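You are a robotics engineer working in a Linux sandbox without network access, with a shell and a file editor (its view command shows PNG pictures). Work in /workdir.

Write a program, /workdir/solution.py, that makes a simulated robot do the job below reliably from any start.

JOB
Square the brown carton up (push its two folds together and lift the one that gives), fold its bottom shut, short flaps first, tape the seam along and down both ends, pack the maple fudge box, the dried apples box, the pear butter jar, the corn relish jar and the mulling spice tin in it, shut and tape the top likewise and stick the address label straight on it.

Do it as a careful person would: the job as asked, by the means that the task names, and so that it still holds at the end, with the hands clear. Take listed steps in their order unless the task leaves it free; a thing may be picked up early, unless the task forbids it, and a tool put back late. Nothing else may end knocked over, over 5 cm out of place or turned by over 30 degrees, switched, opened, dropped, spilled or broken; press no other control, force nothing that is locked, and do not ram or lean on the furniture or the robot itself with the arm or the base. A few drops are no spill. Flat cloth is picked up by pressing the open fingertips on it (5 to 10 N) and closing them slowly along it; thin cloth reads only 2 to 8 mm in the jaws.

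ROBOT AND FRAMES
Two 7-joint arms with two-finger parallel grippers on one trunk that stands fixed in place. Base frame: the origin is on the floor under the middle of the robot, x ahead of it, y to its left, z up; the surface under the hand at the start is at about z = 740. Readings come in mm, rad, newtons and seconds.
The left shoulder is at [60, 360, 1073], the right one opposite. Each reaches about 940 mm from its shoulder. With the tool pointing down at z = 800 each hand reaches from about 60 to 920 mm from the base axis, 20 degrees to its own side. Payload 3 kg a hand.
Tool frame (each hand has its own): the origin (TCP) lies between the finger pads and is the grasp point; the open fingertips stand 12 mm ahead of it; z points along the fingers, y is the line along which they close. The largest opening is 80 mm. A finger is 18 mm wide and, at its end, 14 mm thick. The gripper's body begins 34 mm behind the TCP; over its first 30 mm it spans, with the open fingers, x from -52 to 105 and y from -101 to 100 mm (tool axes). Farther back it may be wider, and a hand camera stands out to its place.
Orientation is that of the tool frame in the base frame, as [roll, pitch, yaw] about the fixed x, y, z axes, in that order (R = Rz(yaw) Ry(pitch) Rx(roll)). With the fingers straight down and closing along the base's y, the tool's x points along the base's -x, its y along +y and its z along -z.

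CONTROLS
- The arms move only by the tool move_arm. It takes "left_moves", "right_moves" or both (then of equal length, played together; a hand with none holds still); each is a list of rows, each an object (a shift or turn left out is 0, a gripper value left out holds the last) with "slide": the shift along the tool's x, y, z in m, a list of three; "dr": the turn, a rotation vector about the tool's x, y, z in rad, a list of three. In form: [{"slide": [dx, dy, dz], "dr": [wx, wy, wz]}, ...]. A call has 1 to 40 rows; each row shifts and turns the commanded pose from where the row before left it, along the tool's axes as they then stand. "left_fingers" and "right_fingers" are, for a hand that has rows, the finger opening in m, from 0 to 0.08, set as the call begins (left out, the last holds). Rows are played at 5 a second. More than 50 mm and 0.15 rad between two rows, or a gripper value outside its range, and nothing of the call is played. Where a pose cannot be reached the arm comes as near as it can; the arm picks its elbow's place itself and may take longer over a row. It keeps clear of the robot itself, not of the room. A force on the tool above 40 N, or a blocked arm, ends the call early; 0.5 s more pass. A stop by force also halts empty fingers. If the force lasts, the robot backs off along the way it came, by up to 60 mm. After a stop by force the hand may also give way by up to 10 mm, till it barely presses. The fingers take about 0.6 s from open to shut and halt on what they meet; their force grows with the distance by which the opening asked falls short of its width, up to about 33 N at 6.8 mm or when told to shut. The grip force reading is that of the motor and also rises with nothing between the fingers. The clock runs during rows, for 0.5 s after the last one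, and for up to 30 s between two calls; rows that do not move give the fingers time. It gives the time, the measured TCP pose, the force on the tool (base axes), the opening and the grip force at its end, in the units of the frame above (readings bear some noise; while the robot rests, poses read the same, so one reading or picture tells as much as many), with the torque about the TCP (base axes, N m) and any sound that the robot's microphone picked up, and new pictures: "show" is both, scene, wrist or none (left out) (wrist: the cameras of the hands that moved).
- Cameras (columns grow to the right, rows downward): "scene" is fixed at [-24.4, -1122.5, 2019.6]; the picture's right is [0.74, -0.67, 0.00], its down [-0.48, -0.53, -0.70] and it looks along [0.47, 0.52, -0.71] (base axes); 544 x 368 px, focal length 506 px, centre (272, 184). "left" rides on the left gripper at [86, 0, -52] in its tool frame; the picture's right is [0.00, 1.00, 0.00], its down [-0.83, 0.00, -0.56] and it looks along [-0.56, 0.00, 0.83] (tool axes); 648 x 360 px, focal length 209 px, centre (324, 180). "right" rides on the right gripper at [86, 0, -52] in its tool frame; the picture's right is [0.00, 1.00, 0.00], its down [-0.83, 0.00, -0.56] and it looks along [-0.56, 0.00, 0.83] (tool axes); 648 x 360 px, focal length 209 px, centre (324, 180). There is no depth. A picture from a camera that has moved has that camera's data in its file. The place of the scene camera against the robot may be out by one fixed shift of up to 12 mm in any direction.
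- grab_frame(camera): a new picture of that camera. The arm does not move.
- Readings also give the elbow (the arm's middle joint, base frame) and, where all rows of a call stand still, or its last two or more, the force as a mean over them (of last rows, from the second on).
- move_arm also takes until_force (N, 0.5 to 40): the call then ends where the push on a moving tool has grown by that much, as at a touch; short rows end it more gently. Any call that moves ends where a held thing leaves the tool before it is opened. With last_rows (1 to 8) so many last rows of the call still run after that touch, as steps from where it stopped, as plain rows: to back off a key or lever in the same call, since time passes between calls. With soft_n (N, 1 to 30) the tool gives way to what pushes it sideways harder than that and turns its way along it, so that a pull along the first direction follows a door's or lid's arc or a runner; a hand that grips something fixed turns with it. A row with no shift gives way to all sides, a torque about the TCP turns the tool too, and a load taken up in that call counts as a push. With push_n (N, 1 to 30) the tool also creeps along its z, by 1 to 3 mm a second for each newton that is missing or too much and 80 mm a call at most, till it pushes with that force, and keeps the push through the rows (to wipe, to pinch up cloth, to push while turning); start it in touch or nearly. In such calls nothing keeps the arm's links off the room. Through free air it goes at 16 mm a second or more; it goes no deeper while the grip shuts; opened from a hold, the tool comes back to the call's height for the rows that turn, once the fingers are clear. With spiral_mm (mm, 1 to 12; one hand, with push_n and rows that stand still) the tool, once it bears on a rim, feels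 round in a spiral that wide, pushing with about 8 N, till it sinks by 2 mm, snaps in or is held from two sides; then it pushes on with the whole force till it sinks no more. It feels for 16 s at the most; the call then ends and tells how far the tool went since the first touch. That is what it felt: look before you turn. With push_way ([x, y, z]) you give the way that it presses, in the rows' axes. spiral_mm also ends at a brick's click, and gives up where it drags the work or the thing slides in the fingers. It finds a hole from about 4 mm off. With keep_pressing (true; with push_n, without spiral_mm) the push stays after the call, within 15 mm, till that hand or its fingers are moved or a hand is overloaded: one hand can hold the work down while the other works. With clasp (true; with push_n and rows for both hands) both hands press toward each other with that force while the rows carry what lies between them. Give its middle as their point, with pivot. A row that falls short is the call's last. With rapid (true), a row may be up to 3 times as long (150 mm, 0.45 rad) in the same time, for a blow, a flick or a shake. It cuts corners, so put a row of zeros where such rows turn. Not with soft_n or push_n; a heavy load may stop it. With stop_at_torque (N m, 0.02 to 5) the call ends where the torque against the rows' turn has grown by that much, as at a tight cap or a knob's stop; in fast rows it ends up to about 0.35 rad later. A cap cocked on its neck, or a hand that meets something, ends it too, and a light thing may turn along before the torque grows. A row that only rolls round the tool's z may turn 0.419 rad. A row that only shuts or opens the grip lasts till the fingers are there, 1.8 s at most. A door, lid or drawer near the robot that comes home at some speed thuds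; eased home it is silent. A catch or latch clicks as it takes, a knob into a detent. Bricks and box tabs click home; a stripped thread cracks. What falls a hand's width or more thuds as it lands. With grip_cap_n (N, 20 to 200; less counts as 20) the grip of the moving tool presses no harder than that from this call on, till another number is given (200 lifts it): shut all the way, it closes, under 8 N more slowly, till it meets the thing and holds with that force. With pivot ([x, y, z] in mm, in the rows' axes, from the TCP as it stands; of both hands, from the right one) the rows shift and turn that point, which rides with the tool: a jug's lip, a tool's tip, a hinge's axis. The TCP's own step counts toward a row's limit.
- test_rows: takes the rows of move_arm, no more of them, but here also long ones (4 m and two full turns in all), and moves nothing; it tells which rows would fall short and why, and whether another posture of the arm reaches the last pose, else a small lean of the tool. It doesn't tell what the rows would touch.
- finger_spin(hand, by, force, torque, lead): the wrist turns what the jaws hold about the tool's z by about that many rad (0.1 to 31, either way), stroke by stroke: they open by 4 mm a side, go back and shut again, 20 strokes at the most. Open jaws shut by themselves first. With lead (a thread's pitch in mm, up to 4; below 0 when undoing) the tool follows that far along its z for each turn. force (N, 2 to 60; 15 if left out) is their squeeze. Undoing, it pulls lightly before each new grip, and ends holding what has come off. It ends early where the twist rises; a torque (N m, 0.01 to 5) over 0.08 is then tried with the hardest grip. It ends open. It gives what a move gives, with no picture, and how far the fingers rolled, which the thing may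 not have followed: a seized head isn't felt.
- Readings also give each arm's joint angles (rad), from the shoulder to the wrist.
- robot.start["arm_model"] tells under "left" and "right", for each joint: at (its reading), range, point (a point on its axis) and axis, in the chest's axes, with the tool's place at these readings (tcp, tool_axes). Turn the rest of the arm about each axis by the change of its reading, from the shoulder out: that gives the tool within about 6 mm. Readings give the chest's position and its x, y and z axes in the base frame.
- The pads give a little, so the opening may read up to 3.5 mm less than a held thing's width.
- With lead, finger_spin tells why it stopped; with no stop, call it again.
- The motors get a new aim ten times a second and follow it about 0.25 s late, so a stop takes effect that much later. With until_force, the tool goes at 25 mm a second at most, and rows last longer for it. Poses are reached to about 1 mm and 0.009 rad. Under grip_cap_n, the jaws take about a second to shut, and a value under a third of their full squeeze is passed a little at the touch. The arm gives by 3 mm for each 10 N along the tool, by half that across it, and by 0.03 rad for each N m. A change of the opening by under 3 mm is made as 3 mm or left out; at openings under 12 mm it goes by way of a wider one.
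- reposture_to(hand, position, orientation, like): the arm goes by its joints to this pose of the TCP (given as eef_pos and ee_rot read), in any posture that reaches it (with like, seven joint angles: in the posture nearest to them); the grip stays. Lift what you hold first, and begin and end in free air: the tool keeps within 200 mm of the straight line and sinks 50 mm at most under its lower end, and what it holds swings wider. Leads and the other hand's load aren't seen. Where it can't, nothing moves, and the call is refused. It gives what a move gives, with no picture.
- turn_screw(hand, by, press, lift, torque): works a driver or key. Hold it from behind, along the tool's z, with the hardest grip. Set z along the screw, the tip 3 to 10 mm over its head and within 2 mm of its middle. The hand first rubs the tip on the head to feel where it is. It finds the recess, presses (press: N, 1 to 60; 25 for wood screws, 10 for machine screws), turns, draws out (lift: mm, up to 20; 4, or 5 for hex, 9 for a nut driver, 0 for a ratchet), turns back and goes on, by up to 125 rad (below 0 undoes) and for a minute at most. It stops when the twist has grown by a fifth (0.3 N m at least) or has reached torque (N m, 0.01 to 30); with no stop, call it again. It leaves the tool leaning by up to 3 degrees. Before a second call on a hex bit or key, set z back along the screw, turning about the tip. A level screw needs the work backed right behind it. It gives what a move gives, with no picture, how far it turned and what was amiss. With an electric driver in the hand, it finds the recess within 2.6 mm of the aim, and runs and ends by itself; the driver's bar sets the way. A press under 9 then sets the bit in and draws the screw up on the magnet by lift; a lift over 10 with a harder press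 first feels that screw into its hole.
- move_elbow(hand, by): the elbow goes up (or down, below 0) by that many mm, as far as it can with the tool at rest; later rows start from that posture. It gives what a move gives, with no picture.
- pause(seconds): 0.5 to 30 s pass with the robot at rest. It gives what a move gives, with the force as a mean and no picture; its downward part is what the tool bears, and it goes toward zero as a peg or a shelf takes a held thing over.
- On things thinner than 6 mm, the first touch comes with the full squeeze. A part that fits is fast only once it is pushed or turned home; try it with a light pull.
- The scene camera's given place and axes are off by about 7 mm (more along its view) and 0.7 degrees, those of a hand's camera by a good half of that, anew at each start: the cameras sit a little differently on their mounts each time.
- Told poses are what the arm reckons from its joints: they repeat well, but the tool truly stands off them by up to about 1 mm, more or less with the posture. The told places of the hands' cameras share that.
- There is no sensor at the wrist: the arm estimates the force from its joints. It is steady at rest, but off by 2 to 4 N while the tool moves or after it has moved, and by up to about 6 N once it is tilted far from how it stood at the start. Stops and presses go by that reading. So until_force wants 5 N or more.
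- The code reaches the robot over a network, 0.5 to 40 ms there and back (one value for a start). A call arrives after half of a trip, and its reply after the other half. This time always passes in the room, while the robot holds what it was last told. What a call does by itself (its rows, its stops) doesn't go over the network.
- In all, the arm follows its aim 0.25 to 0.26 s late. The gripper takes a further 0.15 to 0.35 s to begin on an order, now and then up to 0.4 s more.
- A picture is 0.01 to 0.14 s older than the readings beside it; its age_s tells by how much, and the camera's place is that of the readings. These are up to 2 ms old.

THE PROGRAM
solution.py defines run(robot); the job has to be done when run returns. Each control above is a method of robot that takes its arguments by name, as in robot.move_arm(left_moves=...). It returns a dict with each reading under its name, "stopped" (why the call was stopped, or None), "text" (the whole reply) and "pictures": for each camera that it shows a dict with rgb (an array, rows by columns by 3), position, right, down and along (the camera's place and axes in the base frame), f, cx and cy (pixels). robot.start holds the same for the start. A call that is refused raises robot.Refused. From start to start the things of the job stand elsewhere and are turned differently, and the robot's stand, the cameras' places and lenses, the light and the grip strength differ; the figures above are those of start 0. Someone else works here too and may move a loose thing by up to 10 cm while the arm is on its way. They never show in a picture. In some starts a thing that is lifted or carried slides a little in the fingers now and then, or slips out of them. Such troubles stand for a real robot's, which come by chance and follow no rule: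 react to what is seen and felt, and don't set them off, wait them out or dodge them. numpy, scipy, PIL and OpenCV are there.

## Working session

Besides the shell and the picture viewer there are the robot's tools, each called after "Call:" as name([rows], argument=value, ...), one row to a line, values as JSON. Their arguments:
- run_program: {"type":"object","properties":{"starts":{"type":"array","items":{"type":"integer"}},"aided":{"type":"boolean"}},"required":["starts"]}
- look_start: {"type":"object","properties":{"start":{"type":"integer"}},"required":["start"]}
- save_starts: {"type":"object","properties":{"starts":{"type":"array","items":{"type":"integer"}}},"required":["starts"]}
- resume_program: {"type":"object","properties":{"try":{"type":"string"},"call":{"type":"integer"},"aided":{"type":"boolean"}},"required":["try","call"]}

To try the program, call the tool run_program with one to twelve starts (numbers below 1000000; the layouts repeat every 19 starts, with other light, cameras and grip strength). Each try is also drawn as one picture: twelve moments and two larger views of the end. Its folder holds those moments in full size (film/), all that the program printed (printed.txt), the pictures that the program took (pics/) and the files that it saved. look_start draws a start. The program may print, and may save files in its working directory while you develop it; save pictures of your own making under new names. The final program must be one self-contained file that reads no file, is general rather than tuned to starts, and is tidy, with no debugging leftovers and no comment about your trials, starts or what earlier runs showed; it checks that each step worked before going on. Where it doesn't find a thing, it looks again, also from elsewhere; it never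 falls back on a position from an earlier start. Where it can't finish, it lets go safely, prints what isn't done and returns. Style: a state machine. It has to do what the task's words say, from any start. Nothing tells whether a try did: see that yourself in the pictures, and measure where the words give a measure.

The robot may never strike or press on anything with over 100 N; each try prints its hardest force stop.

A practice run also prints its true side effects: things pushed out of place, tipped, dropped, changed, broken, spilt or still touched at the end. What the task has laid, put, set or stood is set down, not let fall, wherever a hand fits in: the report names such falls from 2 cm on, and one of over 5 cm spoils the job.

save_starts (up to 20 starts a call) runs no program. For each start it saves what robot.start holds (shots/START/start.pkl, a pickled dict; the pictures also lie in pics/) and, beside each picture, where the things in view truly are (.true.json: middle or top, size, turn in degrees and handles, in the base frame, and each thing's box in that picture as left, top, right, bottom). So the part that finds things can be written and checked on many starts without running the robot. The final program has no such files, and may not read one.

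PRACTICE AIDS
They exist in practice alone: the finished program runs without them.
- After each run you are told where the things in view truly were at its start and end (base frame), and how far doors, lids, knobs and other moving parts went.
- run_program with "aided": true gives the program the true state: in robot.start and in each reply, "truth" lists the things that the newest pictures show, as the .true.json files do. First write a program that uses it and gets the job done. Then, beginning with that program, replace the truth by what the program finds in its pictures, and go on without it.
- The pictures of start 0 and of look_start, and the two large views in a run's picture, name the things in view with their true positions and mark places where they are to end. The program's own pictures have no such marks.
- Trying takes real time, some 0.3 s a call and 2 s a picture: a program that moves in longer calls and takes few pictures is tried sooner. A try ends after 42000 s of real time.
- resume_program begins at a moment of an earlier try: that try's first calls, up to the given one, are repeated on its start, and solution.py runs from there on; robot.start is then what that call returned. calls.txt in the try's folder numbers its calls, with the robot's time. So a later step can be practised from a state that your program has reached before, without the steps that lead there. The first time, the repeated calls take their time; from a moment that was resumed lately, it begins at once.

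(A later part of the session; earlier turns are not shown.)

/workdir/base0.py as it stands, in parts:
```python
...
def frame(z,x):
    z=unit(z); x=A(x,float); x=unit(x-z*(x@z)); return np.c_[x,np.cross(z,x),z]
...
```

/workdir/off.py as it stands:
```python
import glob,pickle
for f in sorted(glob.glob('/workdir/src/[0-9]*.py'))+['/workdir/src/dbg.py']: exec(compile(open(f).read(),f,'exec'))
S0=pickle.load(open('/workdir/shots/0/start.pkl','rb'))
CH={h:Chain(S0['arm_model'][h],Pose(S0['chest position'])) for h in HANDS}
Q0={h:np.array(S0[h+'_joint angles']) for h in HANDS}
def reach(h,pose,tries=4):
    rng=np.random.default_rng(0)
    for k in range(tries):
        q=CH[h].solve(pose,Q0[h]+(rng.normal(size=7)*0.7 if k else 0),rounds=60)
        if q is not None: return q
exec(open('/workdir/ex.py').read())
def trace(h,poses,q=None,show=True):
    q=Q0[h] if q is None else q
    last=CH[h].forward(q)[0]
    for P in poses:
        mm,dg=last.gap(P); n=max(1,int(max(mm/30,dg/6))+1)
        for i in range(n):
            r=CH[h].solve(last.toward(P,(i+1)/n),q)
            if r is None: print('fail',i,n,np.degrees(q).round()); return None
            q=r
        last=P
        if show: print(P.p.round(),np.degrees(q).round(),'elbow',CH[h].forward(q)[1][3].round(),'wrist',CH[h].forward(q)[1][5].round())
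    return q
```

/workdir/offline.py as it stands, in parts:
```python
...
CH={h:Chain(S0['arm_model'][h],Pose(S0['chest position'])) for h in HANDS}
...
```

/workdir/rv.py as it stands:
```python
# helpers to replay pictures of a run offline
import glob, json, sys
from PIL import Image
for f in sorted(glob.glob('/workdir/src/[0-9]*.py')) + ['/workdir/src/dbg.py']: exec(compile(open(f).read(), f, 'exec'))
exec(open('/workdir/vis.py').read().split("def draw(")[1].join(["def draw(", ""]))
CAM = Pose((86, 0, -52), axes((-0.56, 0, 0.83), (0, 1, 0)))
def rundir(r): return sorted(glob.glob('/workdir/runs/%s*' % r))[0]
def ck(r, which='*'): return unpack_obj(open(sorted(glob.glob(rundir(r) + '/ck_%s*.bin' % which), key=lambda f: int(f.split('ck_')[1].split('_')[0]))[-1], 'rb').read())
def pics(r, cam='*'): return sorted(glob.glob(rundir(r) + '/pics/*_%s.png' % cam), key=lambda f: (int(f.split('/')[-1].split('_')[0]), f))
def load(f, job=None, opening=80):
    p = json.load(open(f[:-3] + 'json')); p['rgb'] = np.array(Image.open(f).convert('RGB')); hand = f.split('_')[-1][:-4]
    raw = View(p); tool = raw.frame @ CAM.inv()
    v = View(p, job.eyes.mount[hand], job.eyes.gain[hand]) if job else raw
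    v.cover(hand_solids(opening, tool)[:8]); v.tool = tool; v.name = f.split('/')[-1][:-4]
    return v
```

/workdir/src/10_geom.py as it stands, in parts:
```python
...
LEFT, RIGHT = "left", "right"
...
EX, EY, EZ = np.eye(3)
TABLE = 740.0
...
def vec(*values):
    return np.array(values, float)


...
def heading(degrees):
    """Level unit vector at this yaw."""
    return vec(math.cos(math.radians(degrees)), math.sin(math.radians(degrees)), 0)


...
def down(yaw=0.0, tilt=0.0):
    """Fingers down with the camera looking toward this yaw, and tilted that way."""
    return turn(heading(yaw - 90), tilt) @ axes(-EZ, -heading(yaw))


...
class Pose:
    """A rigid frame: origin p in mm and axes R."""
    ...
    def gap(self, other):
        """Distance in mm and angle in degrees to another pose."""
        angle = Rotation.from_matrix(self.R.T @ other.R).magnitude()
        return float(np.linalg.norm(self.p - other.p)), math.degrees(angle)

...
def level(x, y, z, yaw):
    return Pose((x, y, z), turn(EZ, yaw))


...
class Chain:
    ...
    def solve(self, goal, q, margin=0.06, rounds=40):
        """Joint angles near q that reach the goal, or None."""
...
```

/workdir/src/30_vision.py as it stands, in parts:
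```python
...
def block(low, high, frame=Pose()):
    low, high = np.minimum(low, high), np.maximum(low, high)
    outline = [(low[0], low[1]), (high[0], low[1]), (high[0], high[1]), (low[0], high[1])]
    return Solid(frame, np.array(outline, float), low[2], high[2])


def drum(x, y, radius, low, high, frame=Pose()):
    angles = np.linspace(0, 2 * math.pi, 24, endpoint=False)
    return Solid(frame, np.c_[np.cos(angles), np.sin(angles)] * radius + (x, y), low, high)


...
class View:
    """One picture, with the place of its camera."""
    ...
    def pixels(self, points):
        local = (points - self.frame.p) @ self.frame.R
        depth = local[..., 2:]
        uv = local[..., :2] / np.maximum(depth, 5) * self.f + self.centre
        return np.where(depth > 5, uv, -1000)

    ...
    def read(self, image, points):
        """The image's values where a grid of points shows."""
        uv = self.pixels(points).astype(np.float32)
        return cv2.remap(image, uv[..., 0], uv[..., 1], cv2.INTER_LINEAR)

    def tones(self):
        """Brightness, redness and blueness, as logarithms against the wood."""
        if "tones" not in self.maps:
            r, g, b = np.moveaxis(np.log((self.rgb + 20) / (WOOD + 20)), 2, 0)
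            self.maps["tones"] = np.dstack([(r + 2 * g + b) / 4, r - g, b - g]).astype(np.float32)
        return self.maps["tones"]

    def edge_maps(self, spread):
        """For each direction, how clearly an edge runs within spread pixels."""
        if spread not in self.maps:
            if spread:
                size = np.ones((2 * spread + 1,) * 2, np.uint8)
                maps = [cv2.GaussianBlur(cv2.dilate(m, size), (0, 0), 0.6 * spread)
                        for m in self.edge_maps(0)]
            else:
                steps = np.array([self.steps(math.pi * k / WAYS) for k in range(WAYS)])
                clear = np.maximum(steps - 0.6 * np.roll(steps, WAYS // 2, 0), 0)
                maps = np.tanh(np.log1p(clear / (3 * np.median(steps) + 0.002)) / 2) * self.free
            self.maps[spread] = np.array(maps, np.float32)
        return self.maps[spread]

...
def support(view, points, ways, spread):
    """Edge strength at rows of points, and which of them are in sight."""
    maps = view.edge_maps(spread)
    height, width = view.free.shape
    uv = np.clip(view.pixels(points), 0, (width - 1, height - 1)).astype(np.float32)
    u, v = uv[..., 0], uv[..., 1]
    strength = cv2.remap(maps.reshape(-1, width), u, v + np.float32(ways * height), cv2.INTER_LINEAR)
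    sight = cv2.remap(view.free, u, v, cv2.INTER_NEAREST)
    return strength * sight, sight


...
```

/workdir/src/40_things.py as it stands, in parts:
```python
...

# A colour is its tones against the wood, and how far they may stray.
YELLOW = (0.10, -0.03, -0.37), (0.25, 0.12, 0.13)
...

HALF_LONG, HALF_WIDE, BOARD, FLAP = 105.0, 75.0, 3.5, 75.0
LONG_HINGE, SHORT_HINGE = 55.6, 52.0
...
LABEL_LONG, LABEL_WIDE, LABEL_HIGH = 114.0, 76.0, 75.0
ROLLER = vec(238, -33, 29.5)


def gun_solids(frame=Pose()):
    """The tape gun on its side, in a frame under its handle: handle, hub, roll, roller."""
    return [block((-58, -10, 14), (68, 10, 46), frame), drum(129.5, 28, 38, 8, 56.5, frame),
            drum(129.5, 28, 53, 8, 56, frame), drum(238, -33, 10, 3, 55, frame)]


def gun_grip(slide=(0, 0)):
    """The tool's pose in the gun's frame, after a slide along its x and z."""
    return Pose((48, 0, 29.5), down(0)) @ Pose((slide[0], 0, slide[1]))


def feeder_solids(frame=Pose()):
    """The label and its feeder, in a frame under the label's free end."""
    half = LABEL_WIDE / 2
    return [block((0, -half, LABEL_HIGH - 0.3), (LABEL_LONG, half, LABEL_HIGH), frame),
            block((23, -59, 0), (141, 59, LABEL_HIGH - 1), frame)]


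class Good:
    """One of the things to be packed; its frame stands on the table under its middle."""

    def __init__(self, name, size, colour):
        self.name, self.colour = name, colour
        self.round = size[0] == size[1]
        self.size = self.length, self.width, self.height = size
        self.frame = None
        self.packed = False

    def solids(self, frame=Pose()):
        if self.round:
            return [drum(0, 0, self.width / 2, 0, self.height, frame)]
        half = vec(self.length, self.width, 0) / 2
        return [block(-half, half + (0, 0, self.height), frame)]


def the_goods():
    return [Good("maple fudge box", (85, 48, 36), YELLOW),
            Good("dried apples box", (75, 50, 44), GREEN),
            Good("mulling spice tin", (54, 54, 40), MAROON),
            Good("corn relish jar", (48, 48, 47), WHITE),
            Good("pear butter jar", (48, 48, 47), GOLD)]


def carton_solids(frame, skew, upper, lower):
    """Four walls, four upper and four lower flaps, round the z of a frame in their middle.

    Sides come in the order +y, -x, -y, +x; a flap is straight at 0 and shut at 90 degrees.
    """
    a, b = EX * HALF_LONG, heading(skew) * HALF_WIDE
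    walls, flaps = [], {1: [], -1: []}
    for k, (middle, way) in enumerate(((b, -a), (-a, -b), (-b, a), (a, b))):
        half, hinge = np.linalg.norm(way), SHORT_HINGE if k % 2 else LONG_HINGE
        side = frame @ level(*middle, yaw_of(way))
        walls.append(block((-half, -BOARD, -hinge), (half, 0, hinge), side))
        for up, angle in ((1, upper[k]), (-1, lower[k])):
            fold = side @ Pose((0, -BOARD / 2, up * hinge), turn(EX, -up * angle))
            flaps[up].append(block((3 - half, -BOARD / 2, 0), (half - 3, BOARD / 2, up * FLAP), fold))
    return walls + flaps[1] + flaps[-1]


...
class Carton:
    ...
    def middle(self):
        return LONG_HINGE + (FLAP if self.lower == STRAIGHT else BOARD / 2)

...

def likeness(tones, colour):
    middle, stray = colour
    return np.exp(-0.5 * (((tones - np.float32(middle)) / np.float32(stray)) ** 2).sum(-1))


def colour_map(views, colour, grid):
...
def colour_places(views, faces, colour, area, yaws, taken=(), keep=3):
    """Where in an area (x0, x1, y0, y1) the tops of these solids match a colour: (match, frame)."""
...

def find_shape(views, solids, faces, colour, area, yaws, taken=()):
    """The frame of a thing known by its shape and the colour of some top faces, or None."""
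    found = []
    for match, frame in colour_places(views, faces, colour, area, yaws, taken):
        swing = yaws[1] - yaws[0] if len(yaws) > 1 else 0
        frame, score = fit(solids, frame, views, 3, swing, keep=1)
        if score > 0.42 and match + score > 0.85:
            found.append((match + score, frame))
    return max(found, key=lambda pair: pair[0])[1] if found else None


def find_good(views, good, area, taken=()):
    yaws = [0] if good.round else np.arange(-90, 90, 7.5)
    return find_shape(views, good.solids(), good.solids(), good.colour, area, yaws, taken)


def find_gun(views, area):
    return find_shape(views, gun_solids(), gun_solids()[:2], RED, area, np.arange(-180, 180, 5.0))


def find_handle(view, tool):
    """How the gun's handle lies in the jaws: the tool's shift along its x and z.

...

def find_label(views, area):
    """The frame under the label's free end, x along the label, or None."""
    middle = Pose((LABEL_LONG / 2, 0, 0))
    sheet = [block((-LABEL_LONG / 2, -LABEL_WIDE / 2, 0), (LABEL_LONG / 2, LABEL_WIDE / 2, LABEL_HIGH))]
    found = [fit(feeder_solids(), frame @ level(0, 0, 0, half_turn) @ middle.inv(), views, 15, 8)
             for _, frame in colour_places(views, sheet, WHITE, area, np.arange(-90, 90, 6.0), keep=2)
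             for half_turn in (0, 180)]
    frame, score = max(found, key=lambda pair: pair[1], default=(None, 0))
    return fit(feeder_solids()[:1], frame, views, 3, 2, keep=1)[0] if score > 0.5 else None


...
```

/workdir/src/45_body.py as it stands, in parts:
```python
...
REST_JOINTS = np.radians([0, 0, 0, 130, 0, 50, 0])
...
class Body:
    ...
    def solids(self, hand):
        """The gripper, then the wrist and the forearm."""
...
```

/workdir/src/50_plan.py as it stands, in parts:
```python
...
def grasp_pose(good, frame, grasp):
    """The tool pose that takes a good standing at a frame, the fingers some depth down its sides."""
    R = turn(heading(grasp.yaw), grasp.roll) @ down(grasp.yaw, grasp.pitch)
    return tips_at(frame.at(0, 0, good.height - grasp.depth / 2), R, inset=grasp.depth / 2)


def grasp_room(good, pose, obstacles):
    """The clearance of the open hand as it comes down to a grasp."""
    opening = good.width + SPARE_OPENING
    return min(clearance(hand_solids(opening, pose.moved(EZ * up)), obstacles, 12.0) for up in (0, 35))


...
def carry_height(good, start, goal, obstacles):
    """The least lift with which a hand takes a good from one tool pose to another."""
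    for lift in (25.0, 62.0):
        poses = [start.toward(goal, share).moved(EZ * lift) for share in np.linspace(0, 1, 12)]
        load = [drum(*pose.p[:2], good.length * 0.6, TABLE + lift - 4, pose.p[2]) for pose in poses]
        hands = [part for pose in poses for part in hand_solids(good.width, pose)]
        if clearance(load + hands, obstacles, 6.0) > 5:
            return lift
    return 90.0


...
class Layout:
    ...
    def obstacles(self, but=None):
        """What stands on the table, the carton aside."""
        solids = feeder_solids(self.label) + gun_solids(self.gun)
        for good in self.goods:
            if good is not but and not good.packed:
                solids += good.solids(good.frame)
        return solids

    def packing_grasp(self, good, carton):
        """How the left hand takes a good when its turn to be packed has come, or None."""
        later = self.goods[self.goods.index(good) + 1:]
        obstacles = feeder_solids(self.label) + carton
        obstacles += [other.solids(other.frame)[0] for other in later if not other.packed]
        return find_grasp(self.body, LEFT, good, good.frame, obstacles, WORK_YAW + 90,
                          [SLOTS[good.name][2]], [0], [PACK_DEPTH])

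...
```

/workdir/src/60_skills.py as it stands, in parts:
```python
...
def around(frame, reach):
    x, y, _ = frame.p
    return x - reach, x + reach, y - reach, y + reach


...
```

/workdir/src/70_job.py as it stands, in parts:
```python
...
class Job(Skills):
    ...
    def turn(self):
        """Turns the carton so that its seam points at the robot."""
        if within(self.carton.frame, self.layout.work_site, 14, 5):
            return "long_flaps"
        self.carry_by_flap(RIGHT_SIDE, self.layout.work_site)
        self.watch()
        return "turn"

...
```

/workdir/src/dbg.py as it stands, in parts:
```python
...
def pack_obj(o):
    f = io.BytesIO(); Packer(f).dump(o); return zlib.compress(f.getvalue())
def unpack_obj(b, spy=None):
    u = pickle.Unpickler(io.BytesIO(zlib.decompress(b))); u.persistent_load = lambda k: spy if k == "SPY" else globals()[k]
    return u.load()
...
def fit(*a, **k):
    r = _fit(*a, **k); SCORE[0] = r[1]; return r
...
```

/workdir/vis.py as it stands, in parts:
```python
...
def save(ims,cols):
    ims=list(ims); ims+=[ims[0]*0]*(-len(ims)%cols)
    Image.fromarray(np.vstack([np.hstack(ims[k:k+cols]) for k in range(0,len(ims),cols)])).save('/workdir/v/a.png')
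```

```bash
cd /workdir; sed -n 1,80p fake.py | cut -c1-220 | head -70; python3 - <<'EOF'
exec(open('offline.py').read())
ch=CH[RIGHT]; print(ch.low,ch.high)
for tilt in (0,3,10,20,30):
    out=[]
    for z in (752,780,810,835,860,920):
        for r in range(960,700,-4):
            p=Pose(vec(60,-360,z)+heading(-23)*r,down(5,tilt))
            if ch.solve(p,REST_JOINTS) is not None: break
        out.append(r)
    print(tilt,out)
EOF
```

```text
"""offline stand-in for the robot: traces the rows by IK, tells reach and clearances"""
exec(open('/workdir/off.py').read())
import itertools
def _parts(w):
    h=w/2
    return [((-10,h,-12),(10,h+15,12)),((-10,-h-15,-12),(10,-h,12)),((-10,h,-37),(10,h+26,-12)),((-10,-h-26,-37),(10,-h,-12)),
      ((-17,-102,-58),(17,102,-37)),((-25,-102,-80),(25,102,-58)),((-31,-102,-102),(31,102,-80)),((-52,-15,-82),(-28,15,-48)),((75,-16,-88),(112,16,-52)),((30,-16,-106),(100,16,-80))]
PN=['tip','tip','fing','fing','body1','body2','body3','black','cam','bracket']
def _pts(lo,hi,s=9):
    ax=[np.linspace(a,b,max(2,int((b-a)/s)+1)) for a,b in zip(lo,hi)]
    g=np.array(list(itertools.product(*ax))); on=((g==lo)|(g==hi)).any(1); return g[on]
_C={}
def hand_pts(w):
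    w=round(w)
    if w not in _C:
        ps=[_pts(np.array(a,float),np.array(b,float)) for a,b in _parts(w)]
        _C[w]=(np.vstack(ps),np.concatenate([[n]*len(p) for n,p in zip(PN,ps)]))
    return _C[w]
def boxd(P,lo,hi):
    d=np.maximum(np.array(lo)-P,P-np.array(hi)); return np.linalg.norm(np.maximum(d,0),axis=1)+np.minimum(d.max(1),0)
def balls(h,q):
    T,pt,ax=CH[h].forward(q); out=[]
    for z in (-140,-170,-205,-235): out.append((T.at(0,0,z),46 if z>-150 else 52,'wrist'))
    out.append((pt[5],62,'j6'))
    el=pt[3]
    for s in np.linspace(0.15,1,7): out.append((pt[5]+(el-pt[5])*s,58+12*s,'fore'))
    for s in np.linspace(0.2,1,4): out.append((el+(pt[0]-el)*s,72,'upper'))
    return out
class Fake:
    Refused=Exception
    def __init__(s,q=None,w=(80,80)):
        s.q=dict(q or Q0); s.w=dict(zip(HANDS,w)); s.cmd={h:CH[h].forward(s.q[h])[0] for h in HANDS}; s.n=0; s.t=0
        s.obst={}; s.held={}; s.tag=''; s.limit=12
        s.start=dict(s.reply(),arm_model=S0['arm_model']); s.start['chest position']=S0['chest position']
    def reply(s):
        r={'stopped':None,'text':'','time_s':s.t,'pictures':{c:None for c in ('left','right','scene')}}
        for h in HANDS:
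            r[h+'_eef_pos']=s.cmd[h].p; r[h+'_ee_rot']=Rotation.from_matrix(s.cmd[h].R).as_euler('xyz'); r[h+'_contact_force']=np.zeros(3); r[h+'_width']=s.w[h]; r[h+'_joint angles']=s.q[h]
        return r
    def check(s,worst):
        def note(k,d): worst[k]=min(worst.get(k,1e9),d)
        W={}; Bl={h:balls(h,s.q[h]) for h in HANDS}
        for h in HANDS:
            p,n=hand_pts(s.w[h]); 
            if h in s.held: p=np.vstack([p,s.held[h]]); n=np.concatenate([n,['held']*len(s.held[h])])
            W[h]=(s.cmd[h]@p,n)
        for h,o in ((LEFT,RIGHT),(RIGHT,LEFT)):
            P,n=W[h]; Q=s.cmd[o].inv()@P
            if np.linalg.norm(s.cmd[h].p-s.cmd[o].p)<600:
                for (lo,hi),m in zip(_parts(s.w[o]),PN):
                    d=boxd(Q,lo,hi); i=d.argmin(); note('%s%s-%s%s'%(h[0].upper(),n[i],o[0].upper(),m),d[i])
            for c,r,m in Bl[o]:
                d=np.linalg.norm(P-c,axis=1)-r; i=d.argmin(); note('%s%s-%s%s'%(h[0].upper(),n[i],o[0].upper(),m),d[i])
            for name,(F,lo,hi) in s.obst.items():
                k=~np.isin(n,['tip']); d=boxd(F.inv()@P[k],lo,hi); i=d.argmin(); note('%s%s-%s'%(h[0].upper(),n[k][i],name),d[i])
                for c,r,m in Bl[h]: note('%s%s-%s'%(h[0].upper(),m,name),boxd((F.inv()@c)[None],lo,hi)[0]-r)
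        for c,r,m in Bl[LEFT]:
            for c2,r2,m2 in Bl[RIGHT]: note('L%s-R%s'%(m,m2),np.linalg.norm(c-c2)-r-r2)
    def move_arm(s,**k):
        s.n+=1; worst={}; fails=[]
        n=len(k.get('left_moves') or k.get('right_moves'))
        for h in HANDS:
            if h+'_fingers' in k: s.w[h]=k[h+'_fingers']*1000
        for i in range(n):
            for h in HANDS:
                if h+'_moves' in k:
                    r=k[h+'_moves'][i]; s.cmd[h]=s.cmd[h]@Pose(np.array(r['slide'])*1000,Rotation.from_rotvec(r['dr']).as_matrix())
                    q=CH[h].solve(s.cmd[h],s.q[h])
                    if q is None: fails.append(h[0].upper()+str(i))
                    else: s.q[h]=q
[-3. -2. -3.  0. -3. -1. -4.] [3. 2. 3. 3. 3. 3. 2.]
0 [796, 800, 804, 804, 804, 804]
3 [804, 808, 812, 816, 816, 812]
10 [824, 828, 832, 836, 836, 836]
20 [848, 852, 856, 860, 864, 864]
30 [864, 872, 876, 880, 884, 888]
```

```bash
cd /workdir; python3 - <<'EOF'
exec(open('rv.py').read())
for d in sorted(glob.glob('runs/05[89]*')+glob.glob('runs/06[0-5]*')):
    try: recs=unpack_obj(open(d+'/seen.bin','rb').read())
    except Exception as e: continue
    out=[]
    for r in recs:
        if r['kind']=='see_carton' and r['after'] is not None:
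            g=r['carton'].frame.gap(r['after'].frame)
            if g[0]>14 or g[1]>8: out.append('%s:%d/%d'%(r['state'],*g))
        if r['kind']=='see_good':
            gd=r['args'][0]; t=r['truth'].get(gd.name)
            if t and np.linalg.norm(gd.frame.p[:2]-t['centre'][:2])>14: out.append('%s %s:%d(reach %d)'%(r['state'],gd.name[:5],np.linalg.norm(gd.frame.p[:2]-t['centre'][:2]),r['args'][1]))
        if r['kind']=='see_flat':
            t=r['truth'].get('brown carton')
            if t and np.linalg.norm(r['flat'].p[:2]-t['centre'][:2])>14: out.append('%s flat:%d'%(r['state'],np.linalg.norm(r['flat'].p[:2]-t['centre'][:2])))
    print(d[5:],recs[-1]['state'] if recs else None,out)
EOF
```

```text
058_start12 clear []
058_start15 long_flaps ['clear maple:24(reach 80)']
058_start9 long_flaps ['clear corn :53(reach 110)', 'clear corn :25(reach 110)']
059_start9 long_flaps []
060_start9 tape []
061_start9 tape []
062_start38 clear []
062_start39 clear ['clear dried:55(reach 110)', 'clear dried:40(reach 110)']
062_start40 tape []
062_start41 clear []
062_start42 pack ['clear maple:52(reach 110)', 'clear maple:26(reach 110)']
062_start44 tape ['bottom_short:14/1']
062_start45 clear []
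062_start46 pack ['clear maple:26(reach 110)', 'clear maple:45(reach 110)']
062_start48 long_flaps ['clear corn :56(reach 110)', 'clear corn :37(reach 110)', 'clear dried:23(reach 80)']
062_start49 clear []
062_start50 tape []
063_start42 pack []
064_start42 top_short []
065_start42 wipe []
```

```bash
cd /workdir; cat >> rv.py <<'EOF'
def rec_views(d, r):
    """views of a record, rebuilt from the run's pictures"""
    out = []
    for n, hand, frame, gain, free in r['views']:
        best = min(pics(d, hand), key=lambda f: np.linalg.norm(np.array(json.load(open(f[:-3] + 'json'))['position']) - frame.p) + 1e-3 * abs(int(f.split('/')[-1].split('_')[0]) - 1.2 * n) + 30 * np.linalg.norm(np.array(json.load(open(f[:-3] + 'json'))['along']) - frame.R[:, 2]))
        p = json.load(open(best[:-3] + 'json')); p['rgb'] = np.array(Image.open(best).convert('RGB'))
        v = View(p, Pose(), gain); v.frame = frame; v.free = np.unpackbits(free)[:v.free.size].reshape(v.free.shape); v.name = best; out.append(v)
    return out
def records(d): return unpack_obj(open(rundir(d) + '/seen.bin', 'rb').read())
EOF
head -c 600 runs/062_start41/pics/$(ls runs/062_start41/pics | grep json | tail -1); echo; ls runs/062_start41/pics | grep png | tr '\n' ' '; grep "see_good" runs/062_start41/log.txt | cut -c1-100;  cat runs/062_start41/calls.txt | head -24 | tr '\n' ';'
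```

```text
{"position": [609.3, 316.5, 886.7], "right": [0.9571, -0.2898, -0.0004], "down": [-0.2397, -0.7923, 0.5611], "along": [-0.1629, -0.5369, -0.8278], "f": 209.4, "cx": 324.0, "cy": 180.0, "age_s": 0.046}
000_left.png 000_right.png 000_scene.png 002_left.png 003_right.png 006_left.png 007_right.png 010_left.png 011_right.png 016_left.png 028_left.png 031_left.png 043_left.png 045_left.png 057_left.png  >#13 see_good mulli [741.4 108. ] true [-1.4  0.  20. ] yaw-28 tilt0 sc0.46 0.4s
 >#22 see_good mulli [636.4 292.8] true [ 0.5 -2.4 20. ] yaw-3 tilt0 sc0.50 0.3s
 >#24 see_good corn  [657.8  49.9] true [-1.8  0.1 23. ] yaw+84 tilt0 sc0.30 0.3s
 >#33 see_good corn  [729.4 283.2] true [-0.3 -1.6 23. ] yaw-56 tilt0 sc0.62 0.3s
 >#35 see_good pear  [673.  -62.1] true [-1.  -0.9 23. ] yaw+20 tilt0 sc0.55 0.4s
 >#44 see_good pear  [583. 235.] true [-0.3  1.  23. ] yaw+61 tilt0 sc0.59 0.3s
1 1.7 s move_arm;2 1.8 s grab_frame;3 1.8 s grab_frame;4 5.1 s move_arm;5 5.2 s grab_frame;6 5.2 s grab_frame;7 10.5 s move_arm;8 10.5 s grab_frame;9 10.6 s grab_frame;10 32.3 s move_arm;11 33.4 s reposture_to;12 37.3 s move_arm;13 37.3 s grab_frame;14 40.4 s move_arm;15 42.8 s move_arm;16 44.1 s move_arm;17 47.6 s move_arm;18 49.0 s move_arm;19 50.9 s move_arm;20 52.4 s move_arm;21 54.0 s move_arm;22 54.0 s grab_frame;23 57.8 s move_arm;24 57.8 s grab_frame;
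```

```bash
cd /workdir; cat > t_goods.py <<'EOF'
exec(open('rv.py').read())
import pickle,os
def dataset():
    if os.path.exists('v/goods.pkl'): return unpack_obj(open('v/goods.pkl','rb').read())
    D=[]
    for d in sorted(glob.glob('runs/05[89]*')+glob.glob('runs/06[0-5]*')):
        d=d[5:]
        try: R=records(d)
        except Exception: continue
        for r in R:
            if r['kind']=='see_good':
                g=r['args'][0]; t=r['truth'].get(g.name)
                if t:
                    v,=rec_views(d,r); D.append((d,g,t,v.name,v.frame,r['views'][0][3],r['views'][0][4],r['truth']))
    open('v/goods.pkl','wb').write(pack_obj(D)); return D
def view_of(e):
    p=json.load(open(e[3][:-3]+'json')); p['rgb']=np.array(Image.open(e[3]).convert('RGB'))
    v=View(p,Pose(),e[5]); v.frame=e[4]; v.free=np.unpackbits(e[6])[:v.free.size].reshape(v.free.shape); return v
EOF
rm -f v/goods.pkl v/a.png; python3 - <<'EOF'
exec(open('t_goods.py').read())
D=dataset(); print(len(D))
import collections
res=collections.defaultdict(list); bad=[]
for e in D:
    d,g,t=e[:3]; v=view_of(e); true=level(*t['centre'][:2],TABLE,t['yaw'])
    yaws=[0] if g.round else np.arange(-90,90,7.5)
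    good=(0,0); false=(0,0)
    for m,f in colour_places([v],g.solids(),g.colour,around(g.frame,110),yaws):
        f,s=fit(g.solids(),f,[v],3,7.5 if len(yaws)>1 else 0,keep=1)
        if np.linalg.norm(f.p-true.p)<6: good=max(good,(m,s),key=sum)
        else: false=max(false,(m,s),key=sum)
    pts=true@np.array([[(x,y,g.height) for x in range(-12,13,4) for y in range(-12,13,4)]],float)
    tone=np.median(v.read(v.tones(),pts)[0],0)
    res[g.name].append((good,false,tone))
    if sum(good)<1.0: bad.append((e,v,good,false,tone))
np.set_printoptions(precision=2)
for n,L in res.items():
    G=np.array([l[0] for l in L]); F=np.array([l[1] for l in L]); T=np.array([l[2] for l in L])
    print(n,len(L),'good min',G.min(0),'med',np.median(G,0),'false max',F[F.sum(1).argmax()],'tone min',T.min(0),'med',np.median(T,0),'max',T.max(0))
ims=[]
for e,v,good,false,tone in bad[:12]:
    print(e[0],e[1].name,np.array(good),np.array(false),tone)
    u=v.pixels(vec(*e[2]['centre'])).astype(int); im=np.pad(np.clip(v.rgb,0,255).astype(np.uint8),((150,150),(150,150),(0,0)))
    ims.append(im[u[1]+50:u[1]+250,u[0]+50:u[0]+250])
save(ims,6)
EOF
```

```text
131
dried apples box 26 good min [0.48 0.7 ] med [0.7 0.8] false max [0 0] tone min [-0.59 -0.76 -0.22] med [-0.31 -0.67 -0.15] max [-0.1  -0.58 -0.12]
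mulling spice tin 20 good min [0.39 0.46] med [0.52 0.58] false max [0 0] tone min [-1.28  0.15  0.28] med [-0.9   0.37  0.32] max [-0.46  0.53  0.37]
corn relish jar 27 good min [0. 0.] med [0.66 0.65] false max [0.47 0.34] tone min [-0.11 -0.25  0.26] med [ 0.32 -0.21  0.33] max [ 0.62 -0.15  0.43]
pear butter jar 19 good min [0.17 0.55] med [0.36 0.64] false max [0.45 0.49] tone min [-0.61 -0.16 -0.39] med [ 0.02 -0.07 -0.23] max [ 0.35  0.03 -0.05]
maple fudge box 39 good min [0. 0.] med [0.57 0.77] false max [0.69 0.77] tone min [-0.15 -0.   -0.51] med [ 0.01  0.05 -0.44] max [ 0.25  0.11 -0.34]
058_start15 pear butter jar [0.26 0.71] [0 0] [ 0.25 -0.14 -0.13]
062_start41 pear butter jar [0.4  0.55] [0 0] [-0.29  0.03 -0.38]
062_start41 pear butter jar [0.17 0.59] [0 0] [ 0.32 -0.1  -0.05]
062_start42 pear butter jar [0.36 0.62] [0.45 0.49] [-0.46  0.03 -0.37]
062_start42 pear butter jar [0.26 0.67] [0 0] [ 0.29 -0.14 -0.1 ]
062_start42 maple fudge box [0 0] [0.49 0.76] [-0.07  0.07 -0.44]
062_start44 mulling spice tin [0.44 0.53] [0 0] [-1.22  0.51  0.3 ]
062_start44 mulling spice tin [0.47 0.51] [0 0] [-0.55  0.18  0.37]
062_start45 pear butter jar [0.25 0.55] [0.58 0.34] [-0.61 -0.01 -0.38]
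062_start46 maple fudge box [0 0] [0.69 0.77] [ 0.25  0.01 -0.37]
062_start46 pear butter jar [0.39 0.61] [0 0] [ 0.35 -0.13 -0.2 ]
062_start48 pear butter jar [0.3  0.65] [0 0] [ 0.35 -0.16 -0.16]
```

View /workdir/v/a.png

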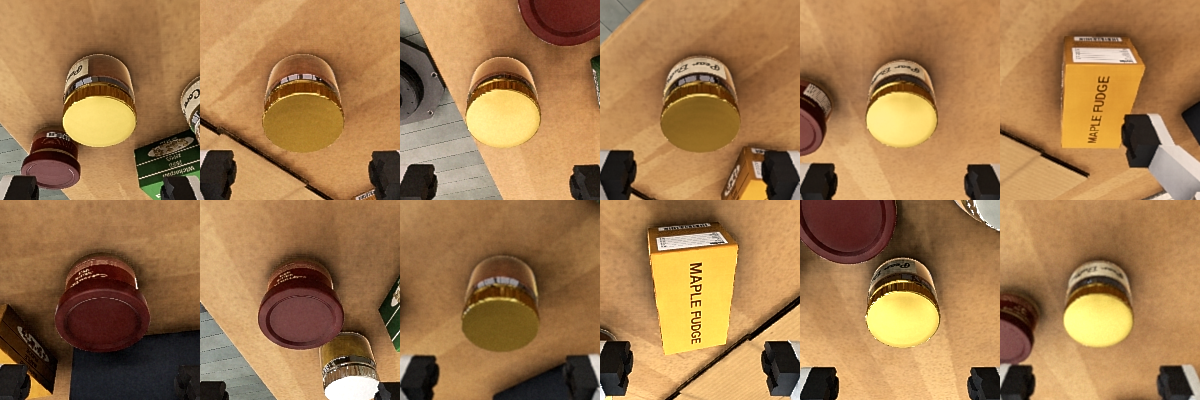

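```bash
cd /workdir; python3 - <<'EOF'
s=open('src/40_things.py').read()
old=s[s.index("# A colour is its tones"):s.index("HALF_LONG, HALF_WIDE")]
new='''# A colour is its tones against the wood, from shade to glare, and how far they may stray.
YELLOW = [(-0.15, 0.07, -0.45), (0.15, 0.0, -0.38)], (0.22, 0.10, 0.13)
GREEN = [(-0.40, -0.68, -0.15), (0.0, -0.55, -0.15)], (0.35, 0.20, 0.20)
GOLD = [(-0.5, 0.0, -0.38), (-0.05, -0.06, -0.30), (0.32, -0.13, -0.14)], (0.22, 0.09, 0.10)
SILVER = [(-0.2, -0.19, 0.30), (0.2, -0.20, 0.33), (0.55, -0.21, 0.38)], (0.22, 0.10, 0.12)
WHITE = [(0.35, -0.19, 0.35)], (0.28, 0.10, 0.13)
MAROON = [(-1.25, 0.52, 0.30), (-0.85, 0.38, 0.32), (-0.5, 0.19, 0.36)], (0.28, 0.17, 0.13)
RED = [(-0.45, 0.85, 0.27)], (0.40, 0.28, 0.20)
TIMBER = [(0.0, 0.0, 0.0)], (0.60, 0.10, 0.13)

'''
s=s.replace(old,new)
s=s.replace('''    middle, stray = colour
    return np.exp(-0.5 * (((tones - np.float32(middle)) / np.float32(stray)) ** 2).sum(-1))''','''    samples, stray = map(np.float32, colour)
    return np.exp(-0.5 * np.min([(((tones - sample) / stray) ** 2).sum(-1) for sample in samples], 0))''')
s=s.replace('(48, 48, 47), WHITE)','(48, 48, 47), SILVER)')
open('src/40_things.py','w').write(s)
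EOF
cat >> t_goods.py <<'EOF'
def evaluate():
    D=dataset(); res=collections.defaultdict(list); bad=[]; fresh={g.name:g for g in the_goods()}
    for e in D:
        d,g,t=e[:3]; v=view_of(e); true=level(*t['centre'][:2],TABLE,t['yaw']); G=fresh[g.name]
        yaws=[0] if G.round else np.arange(-90,90,7.5)
        taken=[s for n,o in e[7].items() if n in fresh and n!=g.name for s in fresh[n].solids(level(*o['centre'][:2],TABLE,o['yaw']))]
        good=(0,0); false=(0,0); err=0
        for m,f in colour_places([v],G.solids(),G.colour,around(g.frame,110),yaws,taken):
            f,s=fit(G.solids(),f,[v],3,7.5 if len(yaws)>1 else 0,keep=1)
            if np.linalg.norm(f.p-true.p)<6: good=max(good,(m,s),key=sum)
            else: false=max(false,(m,s),key=sum)
        pts=true@np.array([[(x,y,G.height) for x in range(-12,13,4) for y in range(-12,13,4)]],float)
        tone=np.median(v.read(v.tones(),pts)[0],0)
        res[g.name].append((good,false,tone))
        if sum(good)<1.0 or sum(false)>0.8: bad.append((e,v,good,false,tone))
    np.set_printoptions(precision=2)
    for n,L in res.items():
        G=np.array([l[0] for l in L]); F=np.array([l[1] for l in L])
        print(n,len(L),'good min',G.min(0),'med',np.median(G,0),'false max',F[F.sum(1).argmax()])
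    ims=[]
    for e,v,good,false,tone in bad[:12]:
        print(e[0],e[1].name,np.array(good),np.array(false),tone)
        u=v.pixels(vec(*e[2]['centre'])).astype(int); im=np.pad(np.clip(v.rgb,0,255).astype(np.uint8),((150,150),(150,150),(0,0)))
        ims.append(im[u[1]+50:u[1]+250,u[0]+50:u[0]+250])
    save(ims,6)
EOF
rm -f v/a.png; python3 -c "
exec(open('t_goods.py').read()); evaluate()"
```

```text
dried apples box 26 good min [0.67 0.7 ] med [0.76 0.8 ] false max [0 0]
mulling spice tin 20 good min [0.71 0.46] med [0.76 0.58] false max [0 0]
corn relish jar 27 good min [0.43 0.5 ] med [0.79 0.65] false max [0.61 0.34]
pear butter jar 19 good min [0.5  0.55] med [0.69 0.64] false max [0.22 0.29]
maple fudge box 39 good min [0. 0.] med [0.71 0.77] false max [0.78 0.8 ]
062_start40 corn relish jar [0.9  0.72] [0.46 0.36] [ 0.58 -0.21  0.41]
062_start42 maple fudge box [0 0] [0.71 0.76] [-0.07  0.07 -0.44]
062_start46 maple fudge box [0 0] [0.78 0.8 ] [ 0.25  0.01 -0.37]
062_start50 corn relish jar [0.6  0.62] [0.41 0.43] [ 0.18 -0.19  0.26]
064_start42 corn relish jar [0.53 0.61] [0.61 0.34] [ 0.39 -0.2   0.37]
```

View /workdir/v/a.png

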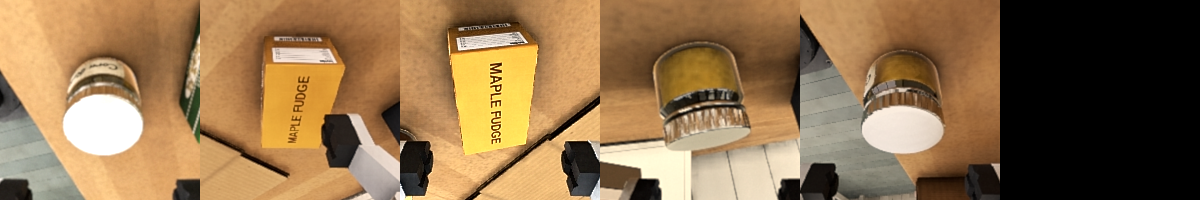

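```bash
cd /workdir; cp -r src old/src_065; python3 - <<'EOF'
# ---------------- vision: smaller maps
s=open('src/30_vision.py').read()
s=s.replace('''                maps = np.tanh(np.log1p(clear / (3 * np.median(steps) + 0.002)) / 2) * self.free
            self.maps[spread] = np.array(maps, np.float32)''','''                maps = np.tanh(np.log1p(clear / (3 * np.median(steps) + 0.002)) / 2) * self.free * 255
            self.maps[spread] = np.array(maps, np.uint8)''')
s=s.replace('''"""For each direction, how clearly an edge runs within spread pixels."""''','''"""For each direction, how clearly (0 to 255) an edge runs within spread pixels."""''')
s=s.replace("    return strength * sight, sight\n","    return strength * sight / np.float32(255), sight\n")
open('src/30_vision.py','w').write(s)

# ---------------- things
s=open('src/40_things.py').read()
old=s[s.index("def gun_grip("):s.index("def feeder_solids")]
s=s.replace(old,'')
s=s.replace('''ROLLER = vec(238, -33, 29.5)
''','''ROLLER = vec(238, -33, 29.5)
# The tool's pose in the gun's frame. The handle lies against the palm, so the gun cannot pivot.
GUN_GRIP = Pose((46, 0, 12.3), down(0, 3))
''')
old=s[s.index("class Good:"):s.index("def carton_solids")]
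new='''class Shape(collections.namedtuple("Shape", "kind length width height colour")):
    """A box, a standing drum or a lying drum (a roll), in a frame on the table under its middle."""

    def bounds(self, frame=Pose()):
        if self.kind == "drum":
            return [drum(0, 0, self.width / 2, 0, self.height, frame)]
        half = vec(self.length, self.width, 0) / 2
        return [block(-half, half + (0, 0, self.height), frame)]

    def solids(self, frame=Pose()):
        if self.kind != "roll":
            return self.bounds(frame)
        axis = frame @ Pose(EZ * self.height / 2, turn(EX, 90))
        return [drum(0, 0, self.height / 2, -self.width / 2, self.width / 2, axis)]

    def toppled(self):
        """The other ways in which the thing may come to lie."""
        _, length, width, height, colour = self
        if self.kind == "box":
            return [Shape("box", length, height, width, colour), Shape("box", width, height, length, colour)]
        return [Shape("roll", width, height, width, None), self._replace(colour=None)]


class Good:
    """One of the things to be packed."""

    def __init__(self, name, *shape):
        self.name = name
        self.upright = self.shape = Shape(*shape)
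        self.frame = None
        self.packed = False

    def solids(self, frame=None):
        return self.shape.bounds(frame or self.frame)


def the_goods():
    return [Good("maple fudge box", "box", 85, 48, 36, YELLOW),
            Good("dried apples box", "box", 75, 50, 44, GREEN),
            Good("mulling spice tin", "drum", 54, 54, 40, MAROON),
            Good("corn relish jar", "drum", 48, 48, 47, SILVER),
            Good("pear butter jar", "drum", 48, 48, 47, GOLD)]


'''
s=s.replace(old,new)
s=s.replace('''def likeness(tones, colour):
''','''def likeness(tones, colour):
    """How much tones look like a colour; the colour None stands for anything but wood."""
    if colour is None:
        return 1 - likeness(tones, TIMBER) ** 0.5
''')
old=s[s.index("def find_shape("):s.index("def find_label(")]
new='''def find_shape(views, solids, faces, colour, area, yaws, taken=()):
    """A thing known by its shape and the colour of some top faces: (sureness, frame or None)."""
    found = [(0.9, None)]
    for match, frame in colour_places(views, faces, colour, area, yaws, taken):
        swing = yaws[1] - yaws[0] if len(yaws) > 1 else 0
        frame, score = fit(solids, frame, views, 3 if colour else 12, swing if colour else 45 * bool(swing), keep=1)
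        if score > 0.38:
            found.append((match + score, frame))
    return max(found, key=lambda pair: pair[0])


def find_good(views, shape, area, taken=(), floor=0.0):
    yaws = [0] if shape.kind == "drum" else np.arange(-90, 90, 7.5)
    lift = Pose(EZ * floor)
    return find_shape(views, shape.solids(lift), shape.bounds(lift), shape.colour, area, yaws, taken)


def find_gun(views, area):
    return find_shape(views, gun_solids(), gun_solids()[:2], RED, area, np.arange(-180, 180, 5.0))[1]


'''
s=s.replace(old,new)
open('src/40_things.py','w').write(s)

# ---------------- plan
s=open('src/50_plan.py').read()
import re
s=s.replace("good.height","good.shape.height").replace("good.width","good.shape.width").replace("good.length","good.shape.length")
s=s.replace("if good.round else",'if good.shape.kind == "drum" else')
s=s.replace("good.solids(good.frame)","good.solids()").replace("other.solids(other.frame)","other.solids()")
open('src/50_plan.py','w').write(s)
EOF
grep -n "shape\." src/50_plan.py | cut -c1-170; sed -n 1,60p t_survey.py
```

```text
62:    return tips_at(frame.at(0, 0, good.shape.height - grasp.depth / 2), R, inset=grasp.depth / 2)
67:    opening = good.shape.width + SPARE_OPENING
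76:    yaws = facing + np.arange(0, 360, 15) if good.shape.kind == "drum" else (frame.yaw, frame.yaw + 180)
93:        load = [drum(*pose.p[:2], good.shape.length * 0.6, TABLE + lift - 4, pose.p[2]) for pose in poses]
94:        hands = [part for pose in poses for part in hand_solids(good.shape.width, pose)]
165:        spots = [level(x, y, TABLE, yaw) for x in np.arange(self.front + good.shape.width / 2 + 20, 860, 12)
166:                 for y in np.arange(self.left - good.shape.length / 2 - 12, -250, -12)]
169:            half = vec(good.shape.length / 2 + 10, good.shape.width / 2 + side, 0)
206:        end = good.frame.R[:, 0] * -np.sign(good.frame.R[0, 0]) * (good.shape.length - good.shape.width) * 0.7
208:            point = good.frame.at(0, 0, good.shape.height) + end * share
exec(open('/workdir/rv.py').read())
import resource
def survey_run(r):
    fs=[f for f in pics(r) if 'scene' not in f and not f.split('/')[-1].startswith('000')][:6]
    V=[load(f) for f in fs]; hands=[v.name.split('_')[1] for v in V]
    t=time.time(); m=find_mounts([(h,v,v.tool,80) for h,v in zip(hands,V)]); print('mounts',time.time()-t,{h:m[h].p for h in m})
    class E: pass
    job=E(); job.eyes=E(); job.eyes.mount=m; job.eyes.gain={}
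    grid = table_grid(np.arange(600, 900, 6), np.arange(-600, 280, 6), TABLE)
    for h in HANDS: job.eyes.gain[h]=WOOD/np.median(np.vstack([v.read(v.rgb, grid)[v.read(v.free, grid) > 0] for k,v in zip(hands,V) if k==h]),0)
    return [load(f,job) for f in fs]
```

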